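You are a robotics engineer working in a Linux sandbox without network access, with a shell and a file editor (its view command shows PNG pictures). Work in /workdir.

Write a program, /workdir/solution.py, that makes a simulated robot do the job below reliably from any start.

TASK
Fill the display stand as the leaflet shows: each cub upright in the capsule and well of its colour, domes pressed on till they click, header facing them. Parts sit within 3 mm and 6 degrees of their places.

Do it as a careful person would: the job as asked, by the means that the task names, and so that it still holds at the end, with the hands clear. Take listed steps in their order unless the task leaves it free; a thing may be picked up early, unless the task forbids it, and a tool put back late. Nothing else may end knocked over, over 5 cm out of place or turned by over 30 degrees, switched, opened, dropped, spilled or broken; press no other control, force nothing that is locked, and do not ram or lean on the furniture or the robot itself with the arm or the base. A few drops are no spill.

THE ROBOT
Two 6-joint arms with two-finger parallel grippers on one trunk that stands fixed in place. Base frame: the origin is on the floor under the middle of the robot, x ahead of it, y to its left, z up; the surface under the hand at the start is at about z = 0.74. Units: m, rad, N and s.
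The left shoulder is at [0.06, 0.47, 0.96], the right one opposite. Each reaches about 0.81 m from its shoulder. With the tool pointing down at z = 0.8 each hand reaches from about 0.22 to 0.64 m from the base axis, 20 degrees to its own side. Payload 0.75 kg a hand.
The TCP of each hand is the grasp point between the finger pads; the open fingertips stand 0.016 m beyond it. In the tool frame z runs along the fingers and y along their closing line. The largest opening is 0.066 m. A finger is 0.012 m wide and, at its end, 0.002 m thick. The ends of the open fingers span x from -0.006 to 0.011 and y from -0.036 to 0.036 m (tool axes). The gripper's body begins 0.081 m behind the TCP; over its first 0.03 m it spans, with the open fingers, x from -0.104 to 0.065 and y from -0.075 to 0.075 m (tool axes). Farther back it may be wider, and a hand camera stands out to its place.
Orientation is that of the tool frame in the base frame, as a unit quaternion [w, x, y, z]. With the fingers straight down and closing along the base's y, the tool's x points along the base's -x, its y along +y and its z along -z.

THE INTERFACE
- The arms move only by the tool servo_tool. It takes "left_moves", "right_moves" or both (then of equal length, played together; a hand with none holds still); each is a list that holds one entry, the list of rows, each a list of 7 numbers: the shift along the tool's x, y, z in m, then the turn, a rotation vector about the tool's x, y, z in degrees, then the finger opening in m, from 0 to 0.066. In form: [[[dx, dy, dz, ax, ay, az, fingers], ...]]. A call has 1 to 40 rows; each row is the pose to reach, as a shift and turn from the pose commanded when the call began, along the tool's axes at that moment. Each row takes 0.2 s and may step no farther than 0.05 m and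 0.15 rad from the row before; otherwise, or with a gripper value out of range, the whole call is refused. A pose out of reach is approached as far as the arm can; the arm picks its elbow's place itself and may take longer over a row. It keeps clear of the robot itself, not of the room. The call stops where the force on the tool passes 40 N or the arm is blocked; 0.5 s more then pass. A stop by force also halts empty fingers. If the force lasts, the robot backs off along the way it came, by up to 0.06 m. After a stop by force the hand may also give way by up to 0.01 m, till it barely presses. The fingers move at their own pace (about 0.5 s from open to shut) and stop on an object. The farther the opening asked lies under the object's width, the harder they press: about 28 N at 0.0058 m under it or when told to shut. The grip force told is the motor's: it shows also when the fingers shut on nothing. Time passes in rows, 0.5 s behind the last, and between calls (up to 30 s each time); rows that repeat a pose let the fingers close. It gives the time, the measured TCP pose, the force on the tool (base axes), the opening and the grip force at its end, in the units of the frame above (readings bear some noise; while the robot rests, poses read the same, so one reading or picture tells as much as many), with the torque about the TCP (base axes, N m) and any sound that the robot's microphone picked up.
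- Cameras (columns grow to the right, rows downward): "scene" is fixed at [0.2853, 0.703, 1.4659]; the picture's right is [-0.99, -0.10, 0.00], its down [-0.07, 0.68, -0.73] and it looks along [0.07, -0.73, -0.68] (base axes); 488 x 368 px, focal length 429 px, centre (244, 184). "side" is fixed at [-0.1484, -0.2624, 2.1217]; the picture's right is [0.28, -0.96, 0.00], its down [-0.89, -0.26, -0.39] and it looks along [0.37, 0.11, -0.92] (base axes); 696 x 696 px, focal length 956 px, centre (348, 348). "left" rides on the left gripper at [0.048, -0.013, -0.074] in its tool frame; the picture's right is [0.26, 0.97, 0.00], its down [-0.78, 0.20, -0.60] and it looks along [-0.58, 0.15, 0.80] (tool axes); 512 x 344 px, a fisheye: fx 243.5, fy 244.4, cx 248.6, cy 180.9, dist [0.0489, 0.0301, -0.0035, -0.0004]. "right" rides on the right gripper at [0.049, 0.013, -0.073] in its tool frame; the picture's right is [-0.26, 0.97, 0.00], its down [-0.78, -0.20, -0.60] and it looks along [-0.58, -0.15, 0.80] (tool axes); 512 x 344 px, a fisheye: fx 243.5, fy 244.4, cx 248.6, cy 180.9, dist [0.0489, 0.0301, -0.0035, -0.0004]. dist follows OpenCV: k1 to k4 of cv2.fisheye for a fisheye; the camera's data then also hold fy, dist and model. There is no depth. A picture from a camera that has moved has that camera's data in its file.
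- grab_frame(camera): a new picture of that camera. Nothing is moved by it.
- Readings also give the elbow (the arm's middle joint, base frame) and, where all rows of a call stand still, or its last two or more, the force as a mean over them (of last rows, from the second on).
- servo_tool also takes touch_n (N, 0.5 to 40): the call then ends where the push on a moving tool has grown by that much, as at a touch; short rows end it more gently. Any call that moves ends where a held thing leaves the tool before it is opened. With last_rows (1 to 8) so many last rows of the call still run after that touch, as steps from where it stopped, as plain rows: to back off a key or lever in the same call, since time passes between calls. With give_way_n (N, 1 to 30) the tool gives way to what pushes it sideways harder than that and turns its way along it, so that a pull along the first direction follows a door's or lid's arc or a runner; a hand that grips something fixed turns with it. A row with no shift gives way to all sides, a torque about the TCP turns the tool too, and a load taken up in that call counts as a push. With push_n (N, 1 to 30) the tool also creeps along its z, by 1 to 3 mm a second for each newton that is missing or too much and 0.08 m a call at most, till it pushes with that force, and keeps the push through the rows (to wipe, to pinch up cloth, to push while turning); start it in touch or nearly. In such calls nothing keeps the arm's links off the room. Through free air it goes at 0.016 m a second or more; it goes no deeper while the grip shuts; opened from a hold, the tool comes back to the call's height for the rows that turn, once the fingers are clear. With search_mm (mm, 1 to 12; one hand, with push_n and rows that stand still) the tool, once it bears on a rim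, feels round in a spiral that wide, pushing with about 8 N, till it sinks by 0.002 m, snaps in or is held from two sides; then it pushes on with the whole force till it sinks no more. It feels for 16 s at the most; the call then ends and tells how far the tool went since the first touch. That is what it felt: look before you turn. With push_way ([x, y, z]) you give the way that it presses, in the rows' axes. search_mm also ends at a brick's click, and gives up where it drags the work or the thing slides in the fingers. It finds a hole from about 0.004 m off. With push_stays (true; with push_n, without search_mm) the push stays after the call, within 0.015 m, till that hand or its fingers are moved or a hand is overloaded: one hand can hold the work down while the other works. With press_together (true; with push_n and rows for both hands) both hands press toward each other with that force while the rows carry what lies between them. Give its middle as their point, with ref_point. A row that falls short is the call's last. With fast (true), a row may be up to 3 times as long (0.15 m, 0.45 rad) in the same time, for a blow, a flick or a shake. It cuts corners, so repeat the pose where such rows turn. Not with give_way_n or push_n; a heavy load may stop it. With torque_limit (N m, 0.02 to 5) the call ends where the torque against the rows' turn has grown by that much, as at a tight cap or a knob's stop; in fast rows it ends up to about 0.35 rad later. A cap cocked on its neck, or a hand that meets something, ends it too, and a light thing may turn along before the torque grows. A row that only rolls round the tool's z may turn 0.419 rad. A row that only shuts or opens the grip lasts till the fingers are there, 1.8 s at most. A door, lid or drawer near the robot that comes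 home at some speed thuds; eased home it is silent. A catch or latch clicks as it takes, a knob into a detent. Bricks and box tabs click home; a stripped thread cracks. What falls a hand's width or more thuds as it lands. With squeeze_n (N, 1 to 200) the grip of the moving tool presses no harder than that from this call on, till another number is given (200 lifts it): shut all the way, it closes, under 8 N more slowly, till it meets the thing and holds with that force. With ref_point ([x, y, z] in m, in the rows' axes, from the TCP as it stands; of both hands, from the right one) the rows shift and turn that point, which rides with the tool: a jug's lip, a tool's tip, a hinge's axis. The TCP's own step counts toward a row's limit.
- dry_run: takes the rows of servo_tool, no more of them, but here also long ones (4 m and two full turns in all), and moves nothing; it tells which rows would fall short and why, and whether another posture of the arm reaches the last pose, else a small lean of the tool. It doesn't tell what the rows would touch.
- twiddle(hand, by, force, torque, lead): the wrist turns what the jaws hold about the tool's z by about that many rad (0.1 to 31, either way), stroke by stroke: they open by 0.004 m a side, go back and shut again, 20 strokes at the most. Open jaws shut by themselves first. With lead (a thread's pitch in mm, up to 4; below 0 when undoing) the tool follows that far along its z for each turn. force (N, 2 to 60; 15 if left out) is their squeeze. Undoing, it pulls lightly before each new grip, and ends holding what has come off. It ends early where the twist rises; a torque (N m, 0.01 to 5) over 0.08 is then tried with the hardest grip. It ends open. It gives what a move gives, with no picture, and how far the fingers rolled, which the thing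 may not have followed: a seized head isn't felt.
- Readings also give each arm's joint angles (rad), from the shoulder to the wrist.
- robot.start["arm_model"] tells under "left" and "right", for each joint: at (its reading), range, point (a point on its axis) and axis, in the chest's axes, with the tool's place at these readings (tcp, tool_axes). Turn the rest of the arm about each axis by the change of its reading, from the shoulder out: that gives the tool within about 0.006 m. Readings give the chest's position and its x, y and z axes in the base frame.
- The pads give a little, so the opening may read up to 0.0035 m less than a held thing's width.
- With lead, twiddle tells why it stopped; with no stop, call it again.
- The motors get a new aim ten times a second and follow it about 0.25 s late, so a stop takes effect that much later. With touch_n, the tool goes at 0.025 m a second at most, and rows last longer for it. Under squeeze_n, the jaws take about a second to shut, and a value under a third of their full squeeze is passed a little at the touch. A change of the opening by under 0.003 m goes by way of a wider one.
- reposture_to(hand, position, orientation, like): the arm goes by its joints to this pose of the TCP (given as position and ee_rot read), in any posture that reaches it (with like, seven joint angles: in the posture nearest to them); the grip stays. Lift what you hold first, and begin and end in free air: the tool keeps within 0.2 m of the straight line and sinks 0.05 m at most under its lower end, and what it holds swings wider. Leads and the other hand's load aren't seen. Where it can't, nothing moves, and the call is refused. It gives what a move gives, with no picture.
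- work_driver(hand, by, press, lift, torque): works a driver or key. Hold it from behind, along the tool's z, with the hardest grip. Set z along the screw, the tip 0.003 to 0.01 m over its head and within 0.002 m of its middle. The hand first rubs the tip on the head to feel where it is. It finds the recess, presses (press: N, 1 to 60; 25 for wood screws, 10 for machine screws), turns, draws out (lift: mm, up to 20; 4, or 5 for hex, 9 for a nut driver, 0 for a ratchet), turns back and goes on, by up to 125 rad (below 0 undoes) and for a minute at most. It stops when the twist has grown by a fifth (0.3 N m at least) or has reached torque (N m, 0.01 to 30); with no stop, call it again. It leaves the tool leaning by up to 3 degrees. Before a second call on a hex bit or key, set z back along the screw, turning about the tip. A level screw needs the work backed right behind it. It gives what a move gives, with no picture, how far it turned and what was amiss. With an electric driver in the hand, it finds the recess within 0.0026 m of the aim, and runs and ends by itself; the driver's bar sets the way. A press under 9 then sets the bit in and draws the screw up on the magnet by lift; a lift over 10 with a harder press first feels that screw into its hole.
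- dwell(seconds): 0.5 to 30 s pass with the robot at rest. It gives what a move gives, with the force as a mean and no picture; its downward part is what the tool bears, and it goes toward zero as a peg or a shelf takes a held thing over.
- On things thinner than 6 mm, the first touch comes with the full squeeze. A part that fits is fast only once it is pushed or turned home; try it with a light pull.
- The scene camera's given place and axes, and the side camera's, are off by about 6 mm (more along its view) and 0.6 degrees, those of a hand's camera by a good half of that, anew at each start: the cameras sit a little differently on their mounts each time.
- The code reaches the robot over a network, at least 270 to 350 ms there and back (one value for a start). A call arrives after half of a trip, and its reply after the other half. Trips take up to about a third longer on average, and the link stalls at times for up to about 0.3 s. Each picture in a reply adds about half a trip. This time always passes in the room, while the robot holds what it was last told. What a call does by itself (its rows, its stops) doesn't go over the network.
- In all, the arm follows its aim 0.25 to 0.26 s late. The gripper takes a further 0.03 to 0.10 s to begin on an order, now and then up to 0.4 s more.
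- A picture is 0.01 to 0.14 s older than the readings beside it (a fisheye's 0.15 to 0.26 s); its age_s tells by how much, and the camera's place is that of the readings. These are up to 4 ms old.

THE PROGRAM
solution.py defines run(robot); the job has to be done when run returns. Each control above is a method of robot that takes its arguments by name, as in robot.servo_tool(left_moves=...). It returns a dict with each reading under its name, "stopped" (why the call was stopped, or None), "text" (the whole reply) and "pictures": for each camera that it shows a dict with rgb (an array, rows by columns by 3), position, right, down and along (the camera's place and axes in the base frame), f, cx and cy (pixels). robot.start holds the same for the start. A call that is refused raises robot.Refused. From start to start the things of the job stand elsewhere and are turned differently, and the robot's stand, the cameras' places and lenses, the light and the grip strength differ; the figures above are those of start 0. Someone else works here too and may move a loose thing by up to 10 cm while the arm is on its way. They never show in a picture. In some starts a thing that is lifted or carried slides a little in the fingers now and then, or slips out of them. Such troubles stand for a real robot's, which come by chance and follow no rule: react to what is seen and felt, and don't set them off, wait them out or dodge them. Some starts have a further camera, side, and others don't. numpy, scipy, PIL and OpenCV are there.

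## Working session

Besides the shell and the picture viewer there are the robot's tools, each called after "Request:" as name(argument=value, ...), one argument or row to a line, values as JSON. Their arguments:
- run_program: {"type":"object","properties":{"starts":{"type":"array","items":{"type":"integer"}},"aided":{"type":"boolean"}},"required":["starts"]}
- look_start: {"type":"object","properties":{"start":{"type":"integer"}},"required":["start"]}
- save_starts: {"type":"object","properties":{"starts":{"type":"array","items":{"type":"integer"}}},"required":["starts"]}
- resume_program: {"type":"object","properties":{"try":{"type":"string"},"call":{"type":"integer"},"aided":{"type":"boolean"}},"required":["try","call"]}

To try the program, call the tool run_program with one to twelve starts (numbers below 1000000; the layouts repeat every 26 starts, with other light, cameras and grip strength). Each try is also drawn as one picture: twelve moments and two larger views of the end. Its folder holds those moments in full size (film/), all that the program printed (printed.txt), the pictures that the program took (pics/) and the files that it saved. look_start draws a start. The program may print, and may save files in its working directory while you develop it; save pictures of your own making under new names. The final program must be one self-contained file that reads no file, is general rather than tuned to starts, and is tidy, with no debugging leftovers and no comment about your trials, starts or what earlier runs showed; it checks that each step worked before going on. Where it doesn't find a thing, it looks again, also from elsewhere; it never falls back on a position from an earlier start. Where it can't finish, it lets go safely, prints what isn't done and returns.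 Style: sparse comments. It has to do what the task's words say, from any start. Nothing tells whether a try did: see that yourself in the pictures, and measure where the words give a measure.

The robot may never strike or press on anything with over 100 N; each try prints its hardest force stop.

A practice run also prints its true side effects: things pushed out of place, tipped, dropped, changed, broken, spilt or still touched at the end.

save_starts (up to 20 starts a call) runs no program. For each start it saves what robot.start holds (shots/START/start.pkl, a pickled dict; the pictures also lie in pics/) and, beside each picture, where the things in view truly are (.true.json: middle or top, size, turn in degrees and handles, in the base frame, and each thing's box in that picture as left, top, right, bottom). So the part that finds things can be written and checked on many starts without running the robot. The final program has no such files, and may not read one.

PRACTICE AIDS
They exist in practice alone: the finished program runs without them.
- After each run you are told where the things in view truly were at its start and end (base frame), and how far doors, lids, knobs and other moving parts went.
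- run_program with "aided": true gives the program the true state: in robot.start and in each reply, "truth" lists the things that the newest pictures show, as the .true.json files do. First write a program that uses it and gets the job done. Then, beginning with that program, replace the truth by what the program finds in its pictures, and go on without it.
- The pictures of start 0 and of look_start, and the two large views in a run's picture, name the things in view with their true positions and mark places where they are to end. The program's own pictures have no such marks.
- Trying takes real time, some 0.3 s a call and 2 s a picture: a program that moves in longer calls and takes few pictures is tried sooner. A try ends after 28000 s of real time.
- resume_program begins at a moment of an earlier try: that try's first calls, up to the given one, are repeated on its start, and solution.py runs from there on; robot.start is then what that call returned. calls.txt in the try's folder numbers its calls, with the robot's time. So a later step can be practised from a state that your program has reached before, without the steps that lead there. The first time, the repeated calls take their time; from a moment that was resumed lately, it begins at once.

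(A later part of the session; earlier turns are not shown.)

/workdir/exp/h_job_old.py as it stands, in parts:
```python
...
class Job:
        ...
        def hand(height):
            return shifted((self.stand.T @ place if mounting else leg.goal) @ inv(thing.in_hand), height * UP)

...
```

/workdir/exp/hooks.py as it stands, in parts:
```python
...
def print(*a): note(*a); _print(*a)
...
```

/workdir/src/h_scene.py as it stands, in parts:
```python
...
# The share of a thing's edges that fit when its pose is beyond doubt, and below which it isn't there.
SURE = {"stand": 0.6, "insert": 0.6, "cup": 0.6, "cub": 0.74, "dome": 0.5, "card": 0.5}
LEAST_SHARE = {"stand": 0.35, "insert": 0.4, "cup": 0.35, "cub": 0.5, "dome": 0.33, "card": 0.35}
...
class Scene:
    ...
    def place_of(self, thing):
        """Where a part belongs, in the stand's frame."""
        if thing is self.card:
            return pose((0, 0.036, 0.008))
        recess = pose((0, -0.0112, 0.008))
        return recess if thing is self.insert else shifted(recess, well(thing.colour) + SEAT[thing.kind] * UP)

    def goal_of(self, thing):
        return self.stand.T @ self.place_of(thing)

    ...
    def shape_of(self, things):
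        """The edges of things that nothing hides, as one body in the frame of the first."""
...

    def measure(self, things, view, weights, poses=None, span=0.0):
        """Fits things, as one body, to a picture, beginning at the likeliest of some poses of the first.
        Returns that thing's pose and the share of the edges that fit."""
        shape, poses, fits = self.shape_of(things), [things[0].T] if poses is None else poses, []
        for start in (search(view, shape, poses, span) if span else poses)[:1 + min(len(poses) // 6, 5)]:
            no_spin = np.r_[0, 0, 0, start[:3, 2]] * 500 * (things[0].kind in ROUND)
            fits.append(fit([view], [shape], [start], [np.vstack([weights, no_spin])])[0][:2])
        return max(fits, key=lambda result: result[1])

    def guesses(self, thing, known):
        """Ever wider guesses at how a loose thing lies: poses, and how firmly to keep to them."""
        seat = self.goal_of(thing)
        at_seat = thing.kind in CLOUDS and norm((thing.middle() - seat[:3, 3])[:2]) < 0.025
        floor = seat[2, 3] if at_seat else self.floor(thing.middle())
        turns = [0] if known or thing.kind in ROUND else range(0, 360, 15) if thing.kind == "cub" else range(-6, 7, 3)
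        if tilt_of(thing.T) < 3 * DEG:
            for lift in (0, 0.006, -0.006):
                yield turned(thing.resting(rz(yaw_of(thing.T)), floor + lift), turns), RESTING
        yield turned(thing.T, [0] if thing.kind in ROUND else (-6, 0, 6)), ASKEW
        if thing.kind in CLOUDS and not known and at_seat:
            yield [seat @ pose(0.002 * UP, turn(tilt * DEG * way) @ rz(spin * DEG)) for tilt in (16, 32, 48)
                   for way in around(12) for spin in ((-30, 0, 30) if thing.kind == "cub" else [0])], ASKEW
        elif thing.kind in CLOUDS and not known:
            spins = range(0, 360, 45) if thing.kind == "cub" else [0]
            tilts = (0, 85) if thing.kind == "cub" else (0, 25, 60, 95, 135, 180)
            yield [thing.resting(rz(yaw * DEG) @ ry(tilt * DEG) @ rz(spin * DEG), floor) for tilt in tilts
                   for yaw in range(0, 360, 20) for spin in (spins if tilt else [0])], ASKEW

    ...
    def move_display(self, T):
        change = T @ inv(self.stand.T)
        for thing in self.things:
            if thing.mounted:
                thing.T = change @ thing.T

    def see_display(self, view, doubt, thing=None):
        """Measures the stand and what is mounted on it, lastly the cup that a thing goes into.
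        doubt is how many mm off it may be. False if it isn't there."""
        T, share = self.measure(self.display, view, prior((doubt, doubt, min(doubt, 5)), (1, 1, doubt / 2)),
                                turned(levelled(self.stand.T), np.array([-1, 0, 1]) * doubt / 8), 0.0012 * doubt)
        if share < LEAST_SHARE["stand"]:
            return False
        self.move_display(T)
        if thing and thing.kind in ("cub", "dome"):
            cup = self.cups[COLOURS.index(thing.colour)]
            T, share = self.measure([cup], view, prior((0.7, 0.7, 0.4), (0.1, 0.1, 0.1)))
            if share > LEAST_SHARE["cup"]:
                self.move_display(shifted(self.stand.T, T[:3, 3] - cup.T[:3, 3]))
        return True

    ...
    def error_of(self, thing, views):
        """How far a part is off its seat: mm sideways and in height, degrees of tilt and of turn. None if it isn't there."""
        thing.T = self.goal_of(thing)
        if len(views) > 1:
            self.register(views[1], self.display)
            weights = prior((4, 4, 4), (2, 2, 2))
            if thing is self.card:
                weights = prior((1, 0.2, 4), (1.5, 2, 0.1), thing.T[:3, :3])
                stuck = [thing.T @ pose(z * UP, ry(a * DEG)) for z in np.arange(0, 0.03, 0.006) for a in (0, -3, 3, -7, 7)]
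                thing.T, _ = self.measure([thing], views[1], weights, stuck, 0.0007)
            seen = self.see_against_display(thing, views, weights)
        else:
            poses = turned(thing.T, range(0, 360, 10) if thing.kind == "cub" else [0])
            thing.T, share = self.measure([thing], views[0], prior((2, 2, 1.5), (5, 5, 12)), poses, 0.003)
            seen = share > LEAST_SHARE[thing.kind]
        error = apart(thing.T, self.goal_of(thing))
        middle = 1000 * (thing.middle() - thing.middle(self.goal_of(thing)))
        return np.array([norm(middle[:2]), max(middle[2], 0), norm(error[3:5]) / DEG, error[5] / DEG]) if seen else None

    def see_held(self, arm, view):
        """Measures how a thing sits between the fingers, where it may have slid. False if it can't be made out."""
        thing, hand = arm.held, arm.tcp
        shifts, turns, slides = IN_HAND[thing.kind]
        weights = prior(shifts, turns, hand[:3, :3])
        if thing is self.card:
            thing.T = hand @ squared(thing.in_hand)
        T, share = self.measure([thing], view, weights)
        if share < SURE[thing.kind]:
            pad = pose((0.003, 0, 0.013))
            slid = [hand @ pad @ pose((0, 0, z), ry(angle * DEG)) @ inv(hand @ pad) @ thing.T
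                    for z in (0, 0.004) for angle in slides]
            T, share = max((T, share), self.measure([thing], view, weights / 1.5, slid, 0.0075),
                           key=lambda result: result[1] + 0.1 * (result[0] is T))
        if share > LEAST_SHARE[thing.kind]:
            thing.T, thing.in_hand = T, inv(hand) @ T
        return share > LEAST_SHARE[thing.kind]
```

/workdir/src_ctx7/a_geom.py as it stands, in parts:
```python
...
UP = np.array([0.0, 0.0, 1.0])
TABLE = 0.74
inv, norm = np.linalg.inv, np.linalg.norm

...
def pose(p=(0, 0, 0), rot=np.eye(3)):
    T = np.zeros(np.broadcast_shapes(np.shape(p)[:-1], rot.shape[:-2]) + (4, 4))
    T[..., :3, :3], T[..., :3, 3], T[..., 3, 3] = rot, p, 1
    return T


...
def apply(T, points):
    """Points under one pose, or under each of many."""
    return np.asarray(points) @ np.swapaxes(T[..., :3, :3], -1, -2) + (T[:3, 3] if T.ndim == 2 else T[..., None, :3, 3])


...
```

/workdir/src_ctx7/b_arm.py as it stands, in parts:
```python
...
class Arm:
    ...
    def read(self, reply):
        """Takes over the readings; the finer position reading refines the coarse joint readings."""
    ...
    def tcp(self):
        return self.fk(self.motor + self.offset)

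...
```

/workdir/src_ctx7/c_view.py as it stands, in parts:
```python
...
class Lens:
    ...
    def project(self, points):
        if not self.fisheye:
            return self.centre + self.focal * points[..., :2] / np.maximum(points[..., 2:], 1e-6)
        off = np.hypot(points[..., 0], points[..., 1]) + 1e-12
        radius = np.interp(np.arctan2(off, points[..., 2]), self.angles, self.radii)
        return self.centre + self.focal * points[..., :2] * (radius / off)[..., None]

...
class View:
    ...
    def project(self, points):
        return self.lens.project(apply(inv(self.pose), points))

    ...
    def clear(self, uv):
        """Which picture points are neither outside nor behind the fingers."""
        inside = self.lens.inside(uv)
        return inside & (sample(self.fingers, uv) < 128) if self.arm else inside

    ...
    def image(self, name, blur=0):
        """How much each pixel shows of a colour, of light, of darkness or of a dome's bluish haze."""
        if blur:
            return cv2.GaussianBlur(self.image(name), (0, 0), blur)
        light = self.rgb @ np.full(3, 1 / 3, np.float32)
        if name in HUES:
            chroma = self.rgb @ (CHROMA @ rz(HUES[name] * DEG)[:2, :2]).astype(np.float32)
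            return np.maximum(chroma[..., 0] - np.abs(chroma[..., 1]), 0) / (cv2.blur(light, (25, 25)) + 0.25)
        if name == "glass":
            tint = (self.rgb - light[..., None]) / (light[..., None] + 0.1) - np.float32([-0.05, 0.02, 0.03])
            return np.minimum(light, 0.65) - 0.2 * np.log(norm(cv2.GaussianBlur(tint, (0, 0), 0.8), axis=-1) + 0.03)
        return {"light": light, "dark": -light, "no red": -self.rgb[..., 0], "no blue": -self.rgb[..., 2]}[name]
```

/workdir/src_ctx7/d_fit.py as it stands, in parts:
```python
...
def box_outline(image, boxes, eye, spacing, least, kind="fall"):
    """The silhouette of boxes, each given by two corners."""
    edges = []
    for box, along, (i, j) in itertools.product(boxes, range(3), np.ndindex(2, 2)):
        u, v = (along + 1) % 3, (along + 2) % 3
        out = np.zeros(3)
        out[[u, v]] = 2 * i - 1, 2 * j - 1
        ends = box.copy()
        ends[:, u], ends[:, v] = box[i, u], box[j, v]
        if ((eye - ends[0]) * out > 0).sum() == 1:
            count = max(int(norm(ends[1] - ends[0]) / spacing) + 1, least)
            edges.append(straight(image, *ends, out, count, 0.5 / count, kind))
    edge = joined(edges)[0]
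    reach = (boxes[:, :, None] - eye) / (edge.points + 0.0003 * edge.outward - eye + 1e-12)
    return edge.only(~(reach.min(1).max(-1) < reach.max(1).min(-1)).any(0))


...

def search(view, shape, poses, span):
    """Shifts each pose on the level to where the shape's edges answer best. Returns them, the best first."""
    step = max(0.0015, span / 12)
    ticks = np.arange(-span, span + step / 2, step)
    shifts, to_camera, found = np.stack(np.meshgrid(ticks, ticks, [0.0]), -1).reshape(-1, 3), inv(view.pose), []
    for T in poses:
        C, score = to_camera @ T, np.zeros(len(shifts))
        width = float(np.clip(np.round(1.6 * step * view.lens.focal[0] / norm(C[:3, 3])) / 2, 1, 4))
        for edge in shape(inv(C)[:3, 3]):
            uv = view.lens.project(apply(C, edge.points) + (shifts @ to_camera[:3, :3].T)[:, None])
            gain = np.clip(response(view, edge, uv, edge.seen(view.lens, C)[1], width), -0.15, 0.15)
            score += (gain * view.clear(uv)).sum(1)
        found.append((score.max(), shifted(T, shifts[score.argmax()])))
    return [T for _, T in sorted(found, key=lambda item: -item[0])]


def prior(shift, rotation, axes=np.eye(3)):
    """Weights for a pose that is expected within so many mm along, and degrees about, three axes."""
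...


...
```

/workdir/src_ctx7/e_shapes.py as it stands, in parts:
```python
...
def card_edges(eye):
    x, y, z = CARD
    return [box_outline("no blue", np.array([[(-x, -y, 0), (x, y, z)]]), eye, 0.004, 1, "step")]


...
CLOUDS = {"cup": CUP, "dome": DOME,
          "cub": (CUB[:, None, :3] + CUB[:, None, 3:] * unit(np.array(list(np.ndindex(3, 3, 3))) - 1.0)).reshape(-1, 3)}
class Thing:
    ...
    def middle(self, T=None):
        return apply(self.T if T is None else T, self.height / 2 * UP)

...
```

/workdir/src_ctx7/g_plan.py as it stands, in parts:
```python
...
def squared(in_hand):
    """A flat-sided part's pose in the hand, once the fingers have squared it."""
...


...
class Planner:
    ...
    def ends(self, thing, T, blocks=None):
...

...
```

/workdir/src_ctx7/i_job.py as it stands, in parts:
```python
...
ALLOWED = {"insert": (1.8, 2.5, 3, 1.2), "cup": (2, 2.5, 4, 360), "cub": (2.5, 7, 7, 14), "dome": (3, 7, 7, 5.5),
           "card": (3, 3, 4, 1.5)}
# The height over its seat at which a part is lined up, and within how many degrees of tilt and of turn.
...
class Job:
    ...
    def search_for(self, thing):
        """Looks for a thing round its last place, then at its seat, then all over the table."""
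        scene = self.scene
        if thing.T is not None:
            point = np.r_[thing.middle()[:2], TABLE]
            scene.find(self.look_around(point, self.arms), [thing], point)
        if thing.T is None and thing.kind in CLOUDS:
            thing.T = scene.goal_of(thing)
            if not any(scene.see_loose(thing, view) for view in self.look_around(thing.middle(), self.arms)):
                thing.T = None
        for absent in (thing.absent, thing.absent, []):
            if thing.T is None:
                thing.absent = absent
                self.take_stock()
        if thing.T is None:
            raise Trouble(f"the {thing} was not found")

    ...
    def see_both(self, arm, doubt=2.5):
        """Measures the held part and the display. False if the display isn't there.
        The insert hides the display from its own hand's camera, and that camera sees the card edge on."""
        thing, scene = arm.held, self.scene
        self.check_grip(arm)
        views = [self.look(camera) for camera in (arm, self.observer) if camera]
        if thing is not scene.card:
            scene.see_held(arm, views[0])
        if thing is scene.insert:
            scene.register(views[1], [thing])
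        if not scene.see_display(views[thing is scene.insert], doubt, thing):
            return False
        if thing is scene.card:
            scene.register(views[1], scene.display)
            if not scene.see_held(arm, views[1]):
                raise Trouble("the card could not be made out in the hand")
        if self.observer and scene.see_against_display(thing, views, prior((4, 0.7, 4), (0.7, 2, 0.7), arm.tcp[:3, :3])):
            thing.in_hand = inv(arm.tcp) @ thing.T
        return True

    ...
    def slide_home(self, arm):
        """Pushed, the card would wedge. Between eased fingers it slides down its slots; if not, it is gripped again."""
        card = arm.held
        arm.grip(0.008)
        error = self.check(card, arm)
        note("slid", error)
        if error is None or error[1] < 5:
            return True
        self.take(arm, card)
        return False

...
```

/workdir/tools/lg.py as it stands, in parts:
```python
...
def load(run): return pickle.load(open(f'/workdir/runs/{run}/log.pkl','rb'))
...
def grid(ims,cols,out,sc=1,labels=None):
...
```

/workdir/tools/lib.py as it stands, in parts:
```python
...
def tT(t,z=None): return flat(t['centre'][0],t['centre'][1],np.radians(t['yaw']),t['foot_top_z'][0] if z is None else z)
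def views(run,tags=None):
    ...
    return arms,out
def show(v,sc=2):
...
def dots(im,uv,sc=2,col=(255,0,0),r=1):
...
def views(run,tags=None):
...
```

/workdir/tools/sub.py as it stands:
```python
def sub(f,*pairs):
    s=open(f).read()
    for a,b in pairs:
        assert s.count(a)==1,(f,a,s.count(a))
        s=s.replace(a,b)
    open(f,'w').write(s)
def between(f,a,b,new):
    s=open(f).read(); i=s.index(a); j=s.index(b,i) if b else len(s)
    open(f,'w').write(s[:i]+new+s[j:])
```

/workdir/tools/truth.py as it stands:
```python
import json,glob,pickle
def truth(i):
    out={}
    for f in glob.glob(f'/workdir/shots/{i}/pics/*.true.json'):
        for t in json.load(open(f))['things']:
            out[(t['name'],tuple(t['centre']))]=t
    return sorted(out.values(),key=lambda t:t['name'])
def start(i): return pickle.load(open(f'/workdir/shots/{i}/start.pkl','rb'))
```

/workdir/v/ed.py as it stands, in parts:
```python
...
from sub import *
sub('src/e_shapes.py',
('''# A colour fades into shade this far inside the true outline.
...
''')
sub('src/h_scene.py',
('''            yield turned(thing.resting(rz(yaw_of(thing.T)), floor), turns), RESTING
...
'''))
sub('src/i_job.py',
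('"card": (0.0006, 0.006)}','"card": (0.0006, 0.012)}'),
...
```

View /workdir/v/a.png

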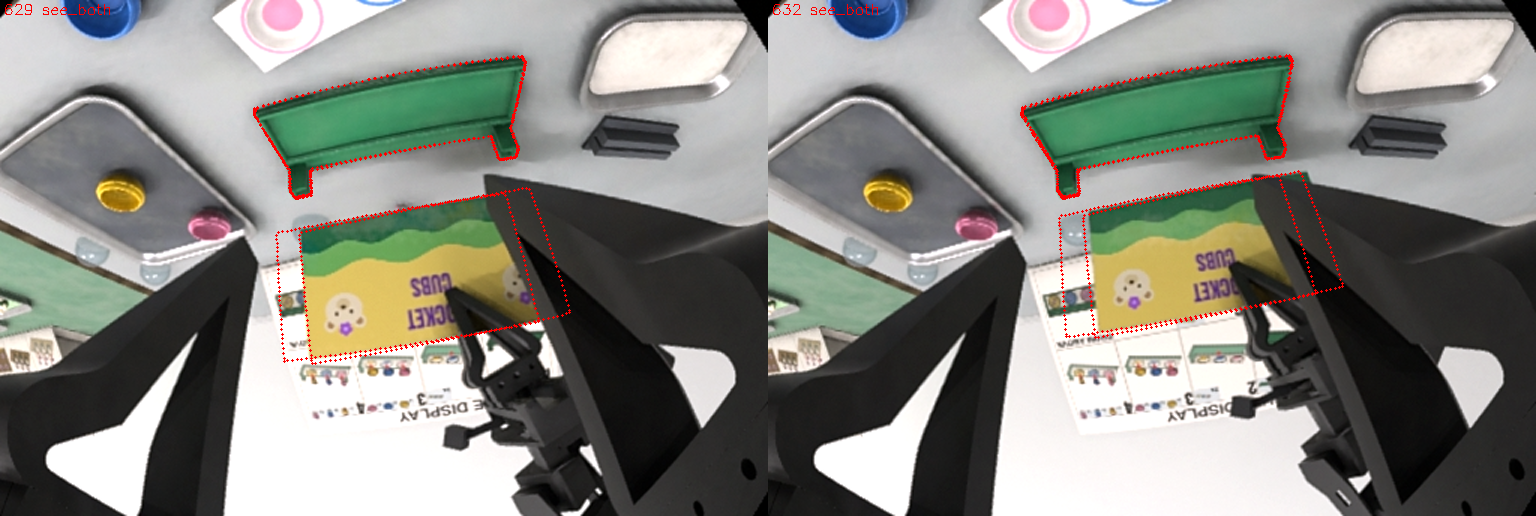

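```bash
cd /workdir; export OMP_NUM_THREADS=1; python - <<'E'
import sys; sys.path.insert(0,'tools')
from sub import *
sub('src/d_fit.py',
('count = max(int(norm(ends[1] - ends[0]) / spacing) + 1, least)','count = max(int(norm((ends[1] - ends[0]) / spacing)) + 1, least)'),
('''def search(view, shape, poses, span):
    """Shifts each pose on the level to where the shape's edges answer best. Returns them, the best first."""''',
'''def search(view, shape, poses, span, plane):
    """Shifts each pose along two axes to where the shape's edges answer best. Returns them, the best first."""'''),
('np.stack(np.meshgrid(ticks, ticks, [0.0]), -1).reshape(-1, 3), inv(view.pose), []','np.stack(np.meshgrid(ticks, ticks), -1).reshape(-1, 2) @ plane, inv(view.pose), []'))
sub('src/e_shapes.py',('eye, 0.004, 1, "step")]','eye, (0.005, 0.005, 0.0025), 1, "step")]'))
sub('src/h_scene.py',
('def measure(self, things, view, weights, poses=None, span=0.0):','def measure(self, things, view, weights, poses=None, span=0.0, plane=np.eye(3)[:2]):'),
('search(view, shape, poses, span) if span','search(view, shape, poses, span, plane) if span'),
('''        at_seat = thing.kind in CLOUDS and norm(''','''        at_seat = norm('''),
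('''            return False
        self.move_display(T)
        if thing and''','''            return False
        if thing is self.card:
            # Over the card, a camera looks along the stand and can't tell how far that way it lies.
            T = T @ pose((apply(inv(T), self.stand.T[:3, 3])[0], 0, 0))
        self.move_display(T)
        if thing and'''),
('''prior((1, 0.2, 4), (1.5, 2, 0.1), thing.T[:3, :3])''','''prior((1, 0.2, 4), (0.7, 2, 0.1), thing.T[:3, :3])'''),
('''weights, stuck, 0.0007)''','''weights, stuck, 0.0015, thing.T[:3, [0, 2]].T)'''),
('''        if thing is self.card:
            thing.T = hand @ squared(thing.in_hand)
''','''        span, plane = 0.0075, np.eye(3)[:2]
        if thing is self.card:
            thing.T, span, plane = hand @ squared(thing.in_hand), 0.018, hand[:3, [0, 2]].T
'''),
('weights / 1.5, slid, 0.0075),','weights / 1.5, slid, span, plane),'),
('"dome": 0.5, "card": 0.5}','"dome": 0.5, "card": 0.65}'))
sub('src/i_job.py',
('''        if thing.T is None and thing.kind in CLOUDS:
            thing.T = scene.goal_of(thing)''','''        if thing.T is None:
            thing.T = scene.goal_of(thing)'''),
('''        if not scene.see_display(views[thing is scene.insert], doubt, thing):
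            return False''','''        elif thing is scene.card and doubt > 5:
            scene.see_display(views[1], doubt)
        if not scene.see_display(views[thing is scene.insert], doubt, thing):
            return False'''),
('"card": (3, 3, 4, 1.5)}','"card": (7, 5, 8, 3)}'),
('error[1] < 5:','error[1] < ALLOWED["card"][1]:'))
E
grep -n "search(" src/*.py
cat > tools/reboth.py <<'E'
# reboth.py RUN from to: replays see_both with the card, each time from the logged state (first) or carrying on
exec(open('/workdir/tools/lib.py').read())
np.set_printoptions(precision=2)
import time
run=sys.argv[1]; lo,hi=map(int,sys.argv[2:4]); L=load(run); arms,V=views(run); P=[(e,v) for e,v in zip([e for e in L if e['k']=='pic'],V) if e['tag']=='see_both' and lo<=e['n']<=hi]
job=Job.__new__(Job); job.scene=S=Scene(); shares=[]; _m=Scene.measure
def m(self,things,*a,**k):
    r=_m(self,things,*a,**k)
    if things[0].kind=='card': shares.append(r[1])
    return r
Scene.measure=m; errs=[]; prev=None
for (e,v),(e2,v2) in zip(P,P[1:]):
    if e['held']!=11 or e2['n']!=e['n']+1: continue
    for a,b in((e,v),(e2,v2)): b.arm.offset=a['off']; b.arm.motor=a['q']
    arm=v.arm; fresh=[s for s in L if s['k']=='send' and s['n']<e['n']][-1]['who'][-1]=='follow'
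    if fresh or prev is None:
        for t,s in zip(S.things,e['state']): t.T,t.mounted=s[2],bool(s[3])
        S.card.in_hand=inv(arm.tcp)@S.card.T
    prev=e; arm.held=S.card; arm.gap=e['g']; S.card.T=arm.tcp@S.card.in_hand; job.observer=v2.arm; job.look=lambda a:v if a is arm else v2; shares.clear(); t0=time.time()
    try: ok=job.see_both(arm,12 if fresh else 2.5)
    except Trouble: ok='T'
    T={t['name']:t for x in(e,e2) for t in x['truth'] or []}
    d=apply(inv(tT(T['display stand'])@S.place_of(S.card)),np.array(T['header card']['centre']))*1000; c=apply(inv(S.goal_of(S.card)),S.card.middle())*1000; errs.append(c-d)
    if len(sys.argv)>4 or abs(c-d).max()>3.5 or ok is not True: print(e['n'],'*'*fresh,ok,np.array(shares),'err',(c-d).round(1),'%.1fs'%(time.time()-t0))
print(run,len(errs),'median err',np.median(errs,0),'rms',np.std(errs,0))
E
python tools/reboth.py 030_start19 620 680 v
```

```text
src/d_fit.py:166:def search(view, shape, poses, span, plane):
src/f_find.py:113:    T = search(view, shape, turned(T, np.array([-110, 0, 110]) * span), span)[0]
src/h_scene.py:98:        for start in (search(view, shape, poses, span, plane) if span else poses)[:1 + min(len(poses) // 6, 5)]:
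628 * True [0.75] err [ 0.2 -2.   1.3] 0.8s
631  True [0.8] err [ 0.  -1.6  2.1] 0.5s
634  True [0.79] err [-0.3 -1.9  1.9] 0.7s
639  True [0.8] err [-0.6 -1.9  1.4] 0.6s
644  True [0.79] err [-0.9 -1.7  1.2] 0.5s
647  True [0.71] err [ 0.1 -2.5  1.9] 0.6s
650  True [0.81] err [ 0.  -2.1  1.5] 0.5s
655  True [0.76] err [-0.1 -2.1  1.6] 0.5s
659  True [0.74] err [-0.  -1.4  1.2] 0.5s
663  True [0.77] err [-0.1 -1.5  1.6] 0.5s
666  True [0.82] err [-0.8 -2.1  1.7] 0.5s
670  True [0.83] err [-1.5 -2.3  2. ] 0.6s
675  True [0.65] err [-0.4 -4.3  2.5] 0.5s
679  True [0.83] err [-0.  -1.8  0.9] 0.5s
030_start19 14 median err [-0.09 -1.93  1.59] rms [0.47 0.67 0.41]
```

```bash
cd /workdir; export OMP_NUM_THREADS=1; python - <<'E'
import sys; sys.path.insert(0,'tools')
from sub import *
sub('src/d_fit.py',('def search(view, shape, poses, span, plane):','def search(view, shape, poses, span, plane=LEVEL):'))
sub('src/h_scene.py',('plane=np.eye(3)[:2]','plane=LEVEL'),('0.0075, np.eye(3)[:2]','0.0075, LEVEL'))
sub('src/a_geom.py',('TABLE = 0.74\n','LEVEL = np.eye(3)[:2]\nTABLE = 0.74\n'))
E
(for r in 030_start0 030_start4 030_start5 030_start9 029_start13 029_start20; do python tools/reboth.py $r 0 2000; done > v/o1.txt 2>&1 &
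for r in 030_start16 030_start19 030_start20 030_start22 029_start22; do python tools/reboth.py $r 0 560; done > v/o2.txt 2>&1; wait); cat v/o1.txt v/o2.txt | cut -c1-110
```

```text
030_start0 32 median err [0.96 0.27 0.72] rms [0.54 0.46 0.39]
030_start4 87 median err [-0.09 -0.38  0.76] rms [0.56 0.42 0.32]
030_start5 25 median err [ 0.02 -0.18 -0.53] rms [0.51 0.76 0.49]
114  True [0.71] err [-0.4 -4.   2.8] 0.6s
030_start9 72 median err [-0.21 -0.65  0.77] rms [0.6  1.12 0.62]
029_start13 15 median err [ 0.34  0.95 -0.11] rms [0.65 0.32 0.77]
029_start20 40 median err [ 0.4  -0.35 -0.11] rms [0.43 0.56 0.71]
030_start16 31 median err [ 0.02 -1.12  1.5 ] rms [0.5  0.48 0.43]
88  True [0.67] err [-1.3 -6.   2.6] 0.5s
122  True [0.65] err [-0.3 -4.4  3. ] 0.6s
212  True [0.65] err [-0.3 -5.1  2.6] 0.6s
315  True [0.67] err [-0.9 -5.1  3. ] 0.8s
370  True [0.73] err [-0.6 -3.9  1.7] 0.6s
439  True [0.69] err [-0.5 -4.8  2.8] 0.7s
458  True [0.81] err [ 0.2 -3.9  2.4] 0.9s
463  True [0.72] err [ 0.1 -3.8  2.7] 0.7s
474  True [0.71] err [ 0.4 -3.8  2.7] 0.7s
490  True [0.77] err [ 0.1 -4.1  2.2] 0.8s
494  True [0.69] err [ 0.  -4.1  1.8] 0.8s
534  True [0.73] err [ 0.4 -4.1  2. ] 0.6s
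537  True [0.49 0.64] err [  0.7  -1.4 -10.4] 1.7s
030_start19 110 median err [ 0.08 -1.73  1.43] rms [0.75 1.15 1.35]
030_start20 101 median err [ 0.42 -0.39  0.67] rms [0.72 0.88 0.61]
030_start22 27 median err [-0.66 -0.89 -0.85] rms [0.53 1.28 0.68]
029_start22 5 median err [ 0.25  0.52 -0.31] rms [0.31 0.57 0.65]
```

```bash
cd /workdir; export OMP_NUM_THREADS=1; cat >> tools/reboth.py <<'E'
if len(sys.argv)>4 and sys.argv[4]=='p':
    ims=[]
    e,v=[(e,v) for e,v in P if e['n']==prev['n']][0]
    for w in(v,job.observer and [x for a,x in P if a['n']==prev['n']+1][0]):
        im=show(w,2); raw=im.copy()
        for things,col in((S.display,(255,0,0)),([S.card],(0,0,255))):
            for ed in S.shape_of(things)(apply(inv(things[0].T),w.pose[:3,3])):
                uv=w.project(apply(things[0].T,ed.points)); dots(im,uv[w.clear(uv)],2,col)
        ims.append(im)
    grid(ims,2,'/workdir/v/a.png',1,['h','o'])
E
python tools/reboth.py 030_start19 0 89 p
```

```text
55 * True [0.78] err [ 0.8 -1.   1.7] 0.7s
58  True [0.62 0.7 ] err [-0.1 -3.1  2.8] 1.2s
62  True [0.72] err [-0.6 -1.4  1. ] 0.6s
67  True [0.76] err [ 0.3 -1.8  2.1] 0.5s
71  True [0.75] err [-0.1 -1.1  1.5] 0.6s
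75  True [0.75] err [-0.7 -1.7  1.3] 0.5s
79  True [0.78] err [ 0.3 -1.4  1.3] 0.4s
84  True [0.39 0.66] err [-0.7 -3.2  2.4] 1.2s
88  True [0.67] err [-1.3 -6.   2.6] 0.5s
030_start19 9 median err [-0.15 -1.72  1.67] rms [0.6  1.49 0.6 ]
```

View /workdir/v/a.png

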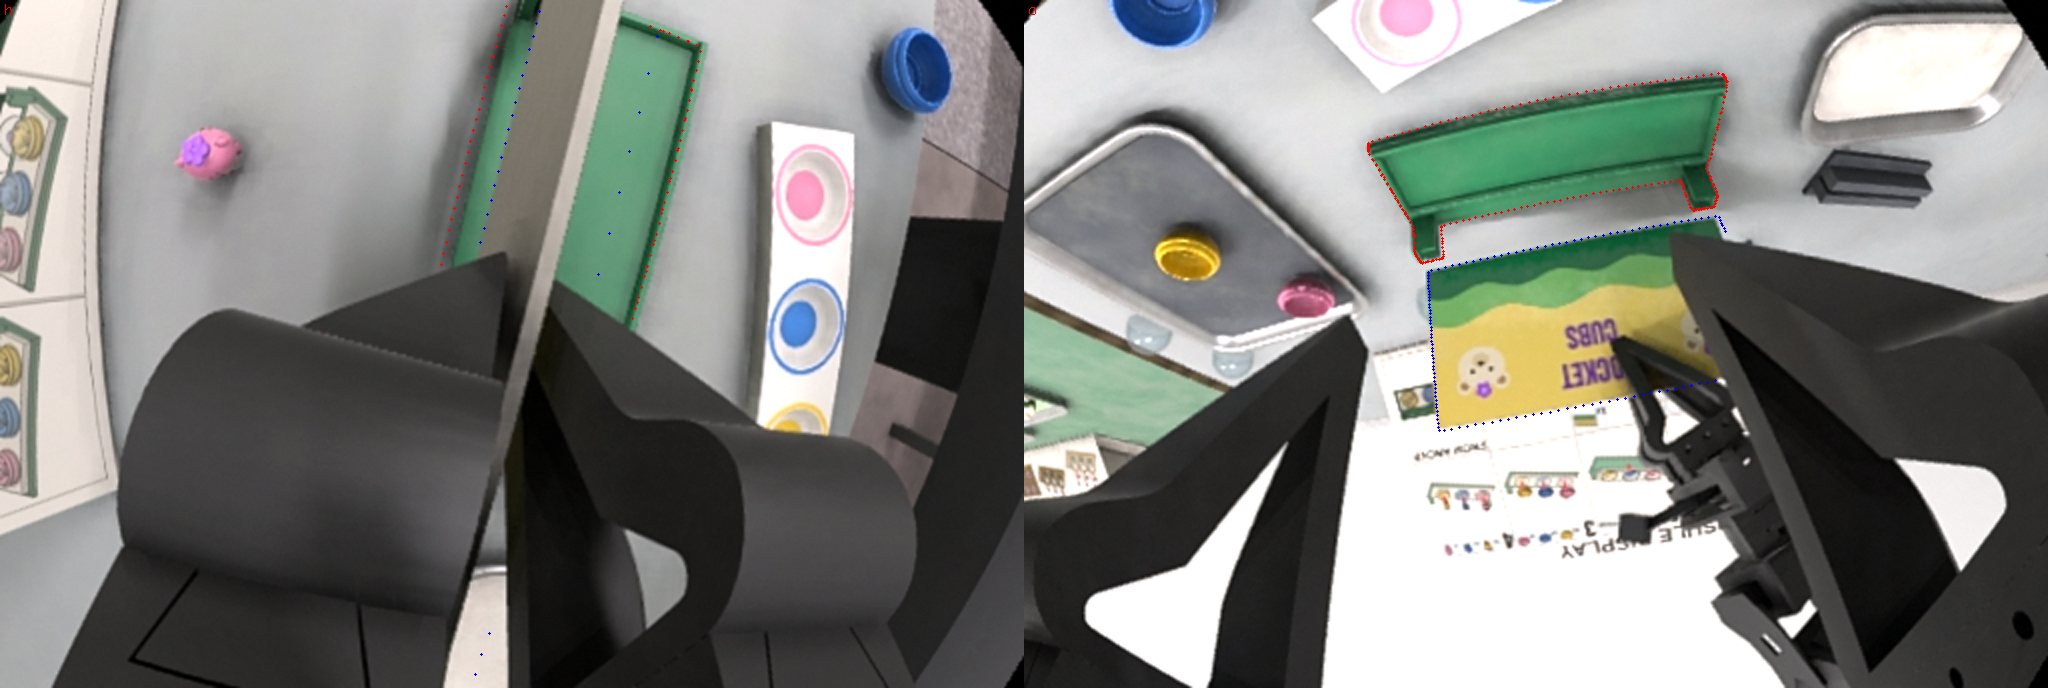

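```bash
cd /workdir; export OMP_NUM_THREADS=1; nproc; python - <<'E'
import re
s=open('tools/reboth.py').read()
s=s.replace("import time\n","import time,os\nexec(os.environ.get('X',''))\n")
s=s.replace("if len(sys.argv)>4 or abs(c-d).max()>3.5 or ok is not True:","if len(sys.argv)>4 or ok is not True:")
s=s.replace("print(run,len(errs),'median err',np.median(errs,0),'rms',np.std(errs,0))","print(run,len(errs),'median',np.median(errs,0),'rms',np.std(errs,0),'max',np.abs(errs).max(0).round(1))")
open('tools/reboth.py','w').write(s)
E
cat > v/ev.sh <<'E'
(for r in 030_start0 030_start9 030_start22 029_start13; do python tools/reboth.py $r 0 $([ ${r:0:3} = 029 ] && echo 2000 || echo 250); done > v/o1.txt 2>&1 &
for r in 030_start16 030_start19 030_start20 029_start22; do python tools/reboth.py $r 0 $([ ${r:0:3} = 029 ] && echo 2000 || echo 230); done > v/o2.txt 2>&1; wait); cat v/o1.txt v/o2.txt | cut -c1-110
E
echo base; bash v/ev.sh
echo chroma; X='
_im=View.image
def im(self,name,blur=0):
    if name=="no red" and not blur: return 1.0*self.rgb[...,1]-1.7*self.rgb[...,0]
    if name=="no red": return cv2.GaussianBlur(im(self,name),(0,0),blur)
    return _im(self,name,blur)
View.image=functools.lru_cache(40)(im)
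' bash v/ev.sh
```

```text
1
base
030_start0 32 median [0.96 0.27 0.72] rms [0.54 0.46 0.39] max [1.9 1.  2. ]
030_start9 36 median [-0.36 -0.11  0.7 ] rms [0.67 1.37 0.73] max [1.7 4.  2.8]
030_start22 27 median [-0.66 -0.89 -0.85] rms [0.53 1.28 0.68] max [1.2 3.  2.9]
029_start13 15 median [ 0.34  0.95 -0.11] rms [0.65 0.32 0.77] max [1.4 1.5 2.2]
030_start16 29 median [ 0.07 -1.12  1.46] rms [0.5  0.49 0.43] max [1.2 2.  2.1]
030_start19 37 median [-0.2  -1.72  1.55] rms [0.82 1.23 0.72] max [2.6 6.  3.1]
030_start20 36 median [ 0.35 -0.52  0.76] rms [0.6  0.9  0.51] max [1.6 2.6 2.5]
756  False [] err [-9.8  1.6  6.8] 0.2s
760  False [] err [-9.  -0.2  9.6] 0.2s
765  False [] err [-6.1 -0.8 11.5] 0.2s
771  False [] err [-5.5 -4.  10.7] 0.2s
777  False [] err [-8.3 -3.1 10.7] 0.2s
788  False [] err [-1.4 -1.2  1.6] 0.2s
793  False [] err [-1.3 -1.4  1.8] 0.2s
798  False [] err [-0.7 -1.6  2.4] 0.2s
802  False [] err [-1.7 -1.5  1.9] 0.2s
810  False [] err [ 0.3 -1.2 -1.6] 0.2s
814  False [] err [ 0.4 -1.5 -1.8] 0.2s
820  False [] err [ 2.4 -2.5 -0.9] 0.2s
029_start22 60 median [-0.32  0.2  -1.  ] rms [2.27 1.16 3.23] max [ 9.8  4.  11.5]
chroma
030_start0 32 median [1.19 0.56 0.13] rms [0.44 0.33 0.42] max [2.  1.3 1.3]
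030_start9 36 median [-0.41  0.4   0.24] rms [0.6  0.57 0.41] max [1.6 2.2 1.1]
030_start22 27 median [-0.44 -0.79 -1.  ] rms [0.47 1.21 0.65] max [1.  3.2 3. ]
029_start13 15 median [ 0.15  0.99 -0.12] rms [0.64 0.34 0.78] max [1.4 1.5 2.3]
030_start16 29 median [-0.31 -0.59  0.92] rms [0.63 0.58 0.4 ] max [2.1 1.7 1.7]
030_start19 37 median [ 0.61 -0.68  0.93] rms [0.65 0.46 0.34] max [3.  1.1 1.7]
030_start20 36 median [0.29 0.37 0.14] rms [0.69 0.87 0.63] max [2.4 3.3 2.3]
756  False [] err [-9.6  1.6  6.6] 0.2s
760  False [] err [-8.7 -0.2  9.4] 0.2s
765  False [] err [-5.9 -0.8 11.3] 0.2s
771  False [] err [-5.3 -3.9 10.5] 0.2s
777  False [] err [-8.  -3.  10.4] 0.2s
788  False [] err [-1.3 -1.1  1.5] 0.2s
793  False [] err [-1.2 -1.3  1.6] 0.2s
798  False [] err [-0.5 -1.5  2.3] 0.2s
802  False [] err [-1.6 -1.4  1.8] 0.2s
810  False [] err [ 0.5 -1.  -1.8] 0.2s
814  False [] err [ 0.5 -1.3 -2. ] 0.2s
820  False [] err [ 2.5 -2.4 -1.1] 0.2s
029_start22 60 median [-0.31  0.24 -1.19] rms [2.23 1.16 3.21] max [ 9.6  3.9 11.3]
```

```bash
cd /workdir; export OMP_NUM_THREADS=1; python - <<'E'
import sys; sys.path.insert(0,'tools')
from sub import *
sub('src/c_view.py',('''        return {"light": light, "dark": -light, "no red": -self.rgb[..., 0], "no blue": -self.rgb[..., 2]}[name]''',
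'''        red, green, blue = np.moveaxis(self.rgb, -1, 0)
        return {"light": light, "dark": -light, "no red": green - 1.7 * red, "no blue": -blue}[name]'''))
E
grep -n "no red" src/*.py; python tools/reboth.py 030_start22 0 250 v | cut -c1-60;  python tools/reboth.py 030_start20 0 230 v | awk '{print}' | cut -c1-60 | awk -F'err' '{split($2,a,/[][ ]+/); if (a[3]>1.5||a[3]<-1.5) print}'
```

```text
src/c_view.py:121:        return {"light": light, "dark": -light, "no red": green - 1.7 * red, "no blue": -blue}[name]
src/e_shapes.py:30:    return [box_outline("no red", STAND, eye, 0.005, 8), box_outline("green", STAND, eye, 0.015, 5)]
68 * True [0.52 0.4 ] err [ 0.1  3.1 -0.4] 1.4s
71  True [0.88] err [-0.5 -0.1 -0.3] 0.5s
75  True [0.76] err [ 0.  -1.2 -0.9] 0.6s
79  True [0.8] err [-0.2 -1.  -1.7] 0.6s
83  True [0.67] err [-0.3 -0.  -3. ] 0.5s
87  True [0.86] err [-0.9 -1.  -0.4] 0.4s
91  True [0.67] err [-0.2 -2.2 -1.3] 0.5s
95  True [0.68] err [-0.9 -1.5 -1.4] 0.7s
100  True [0.77] err [-0.8 -1.6 -1. ] 0.7s
104  True [0.74] err [-0.7 -1.1 -1. ] 0.8s
108  True [0.74] err [-0.8 -0.7 -0.7] 0.4s
112  True [0.77] err [-0.9 -0.5 -1. ] 0.6s
116  True [0.66] err [ 0.9  0.6 -2.9] 0.6s
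125  True [0.83] err [-1.  -0.6 -1.3] 0.5s
129  True [0.73] err [-0.6 -1.3 -0.6] 0.5s
133  True [0.73] err [-0.4 -1.1 -0.9] 0.5s
137  True [0.75] err [-0.3 -0.2 -1. ] 0.6s
140  True [0.73] err [-0.  -0.8 -1.6] 0.6s
143  True [0.8] err [-0.6 -1.6 -1.7] 0.5s
174 * True [0.71] err [-0.2  3.2 -0.9] 0.7s
177  True [0.84] err [ 0.1  0.5 -0.4] 0.5s
181  True [0.75] err [-0.1 -1.3 -0.3] 0.5s
185  True [0.8] err [-0.5 -1.1 -1. ] 0.7s
189  True [0.8] err [-0.5 -0.4 -1.4] 0.6s
193  True [0.79] err [ 0.1 -0.7 -1.4] 0.7s
197  True [0.79] err [ 0.6 -0.6 -1.5] 0.5s
200  True [0.83] err [-1.  -0.8 -1.7] 0.5s
030_start22 27 median [-0.44 -0.79 -1.  ] rms [0.47 1.21 0.6
96  True [0.82] err [-1.2  2.1 -0.5] 0.6s
171  True [0.91] err [-0.3  1.7 -0.1] 0.5s
203  True [0.21 0.55] err [-2.4  3.3 -2.3] 1.3s
213  True [0.9] err [-0.5  2.3  0.1] 0.4s
```

```bash
cd /workdir; export OMP_NUM_THREADS=1; sed -i 's/"no red"/"green-red"/' src/*.py; python - <<'E'
exec(open('/workdir/tools/lib.py').read())
S=Scene(); out={}
for run in sorted(glob.glob('runs/029_*')+glob.glob('runs/028_*')):
    run=run.split('/')[1]; L=load(run); last=None
    for e in L:
        if e['k']=='pic' and e['held'] is not None: last=e
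        if e['k']=='fit' and e['who']=='see_display' and e['i']==0 and last and last['tag']=='see_both' and e['n']-last['n']<2: out.setdefault(S.things[last['held']].kind,[]).append(e['share'])
for k,v in out.items(): print(k,len(v),np.percentile(v,[0,2,10,50,90]).round(2),np.mean(np.array(v)<.35).round(3))
E
sed -n 85,138p src/f_find.py
```

```text
insert 73 [0.61 0.65 0.68 0.75 0.81] 0.0
cup 217 [0.6  0.67 0.76 0.82 0.88] 0.0
cub 231 [0.66 0.74 0.76 0.83 0.88] 0.0
dome 158 [0.55 0.59 0.69 0.77 0.83] 0.0
card 138 [0.21 0.26 0.39 0.63 0.73] 0.087
        return np.pad(level.astype(np.float32), MARGIN, "edge")

    def scores(self, tests, yaw):
        total = 0
        for name, z, contrast, *points in tests:
            inner, *outer = (self.level(name, z)[i:, j:][:CELLS.shape[0], :CELLS.shape[1]] for i, j in
                             MARGIN + np.round(points @ rz(-yaw)[:2, :2] / 1000 / CELL).astype(int))
            total += np.clip((inner - sum(outer)) / contrast, -1, 1)
        return total / len(tests)

    def match(self, thing, allowed):
        """The score and pose of a thing's best match in the allowed cells."""
        found = []
        for tests, turns, T, weight in patterns(thing):
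            scores = np.array([self.scores(tests, yaw * DEG) for yaw in turns])
            best = np.where(allowed, cv2.GaussianBlur(scores.max(0), (0, 0), 1), -1)
            i, j = np.unravel_index(best.argmax(), best.shape)
            found.append((weight * best[i, j], flat(*CELLS[i, j], turns[scores[:, i, j].argmax()] * DEG) @ T))
        return max(found, key=lambda item: item[0])


def in_view(view, thing):
    """The share of a thing that lies in a picture, clear of the fingers."""
    return view.clear(view.project(apply(thing.T, thing.underside()))).mean()


def sight(view, shape, T, span=0.036, reaches=(7, 5, 3, 2)):
    """Fits a large shape to a picture whose own place is in doubt."""
    T = search(view, shape, turned(T, np.array([-110, 0, 110]) * span), span)[0]
    return fit([view], [shape], [T], [prior((50, 50, 20), (6, 6, 12))], reaches)[0]


def calibrate(arms, views, landmarks):
    """Sets the joint offsets so that the landmarks lie still on the table in all pictures."""
    def residuals(x, scale):
        for arm, offset in zip(arms, x[:12].reshape(2, 6)):
            arm.offset = offset
        for thing, T, move in zip(landmarks, first, x[12:].reshape(-1, 3)):
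            thing.T = T @ flat(*move, 0)
        return np.concatenate([softened(misses(view.lens, inv(view.pose) @ thing.T, t), scale) / np.sqrt(len(t[0]) / 10)
                               for view, thing, t in sightings] + [x[:12] / 0.03, x[12:]])

    for span, reaches in ((0.036, (7, 5, 3, 2)), (0.009, (3, 2))):
        sightings, first = [], [thing.T for thing in landmarks]
        for view, thing in itertools.product(views, landmarks):
            if view.arm and in_view(view, thing) > 0.5:
                _, share, traced = sight(view, thing.edges, thing.T, span, reaches)
                if share > 0.5 and len(traced[0]) > 80:
                    sightings.append((view, thing, traced))
        x = np.r_[arms[0].offset, arms[1].offset, np.zeros(3 * len(landmarks))]
        for scale in (30, 1):
            x = x + solve(lambda d: residuals(x + d, scale), len(x), 30)
        residuals(x, 1)
    return sightings
```

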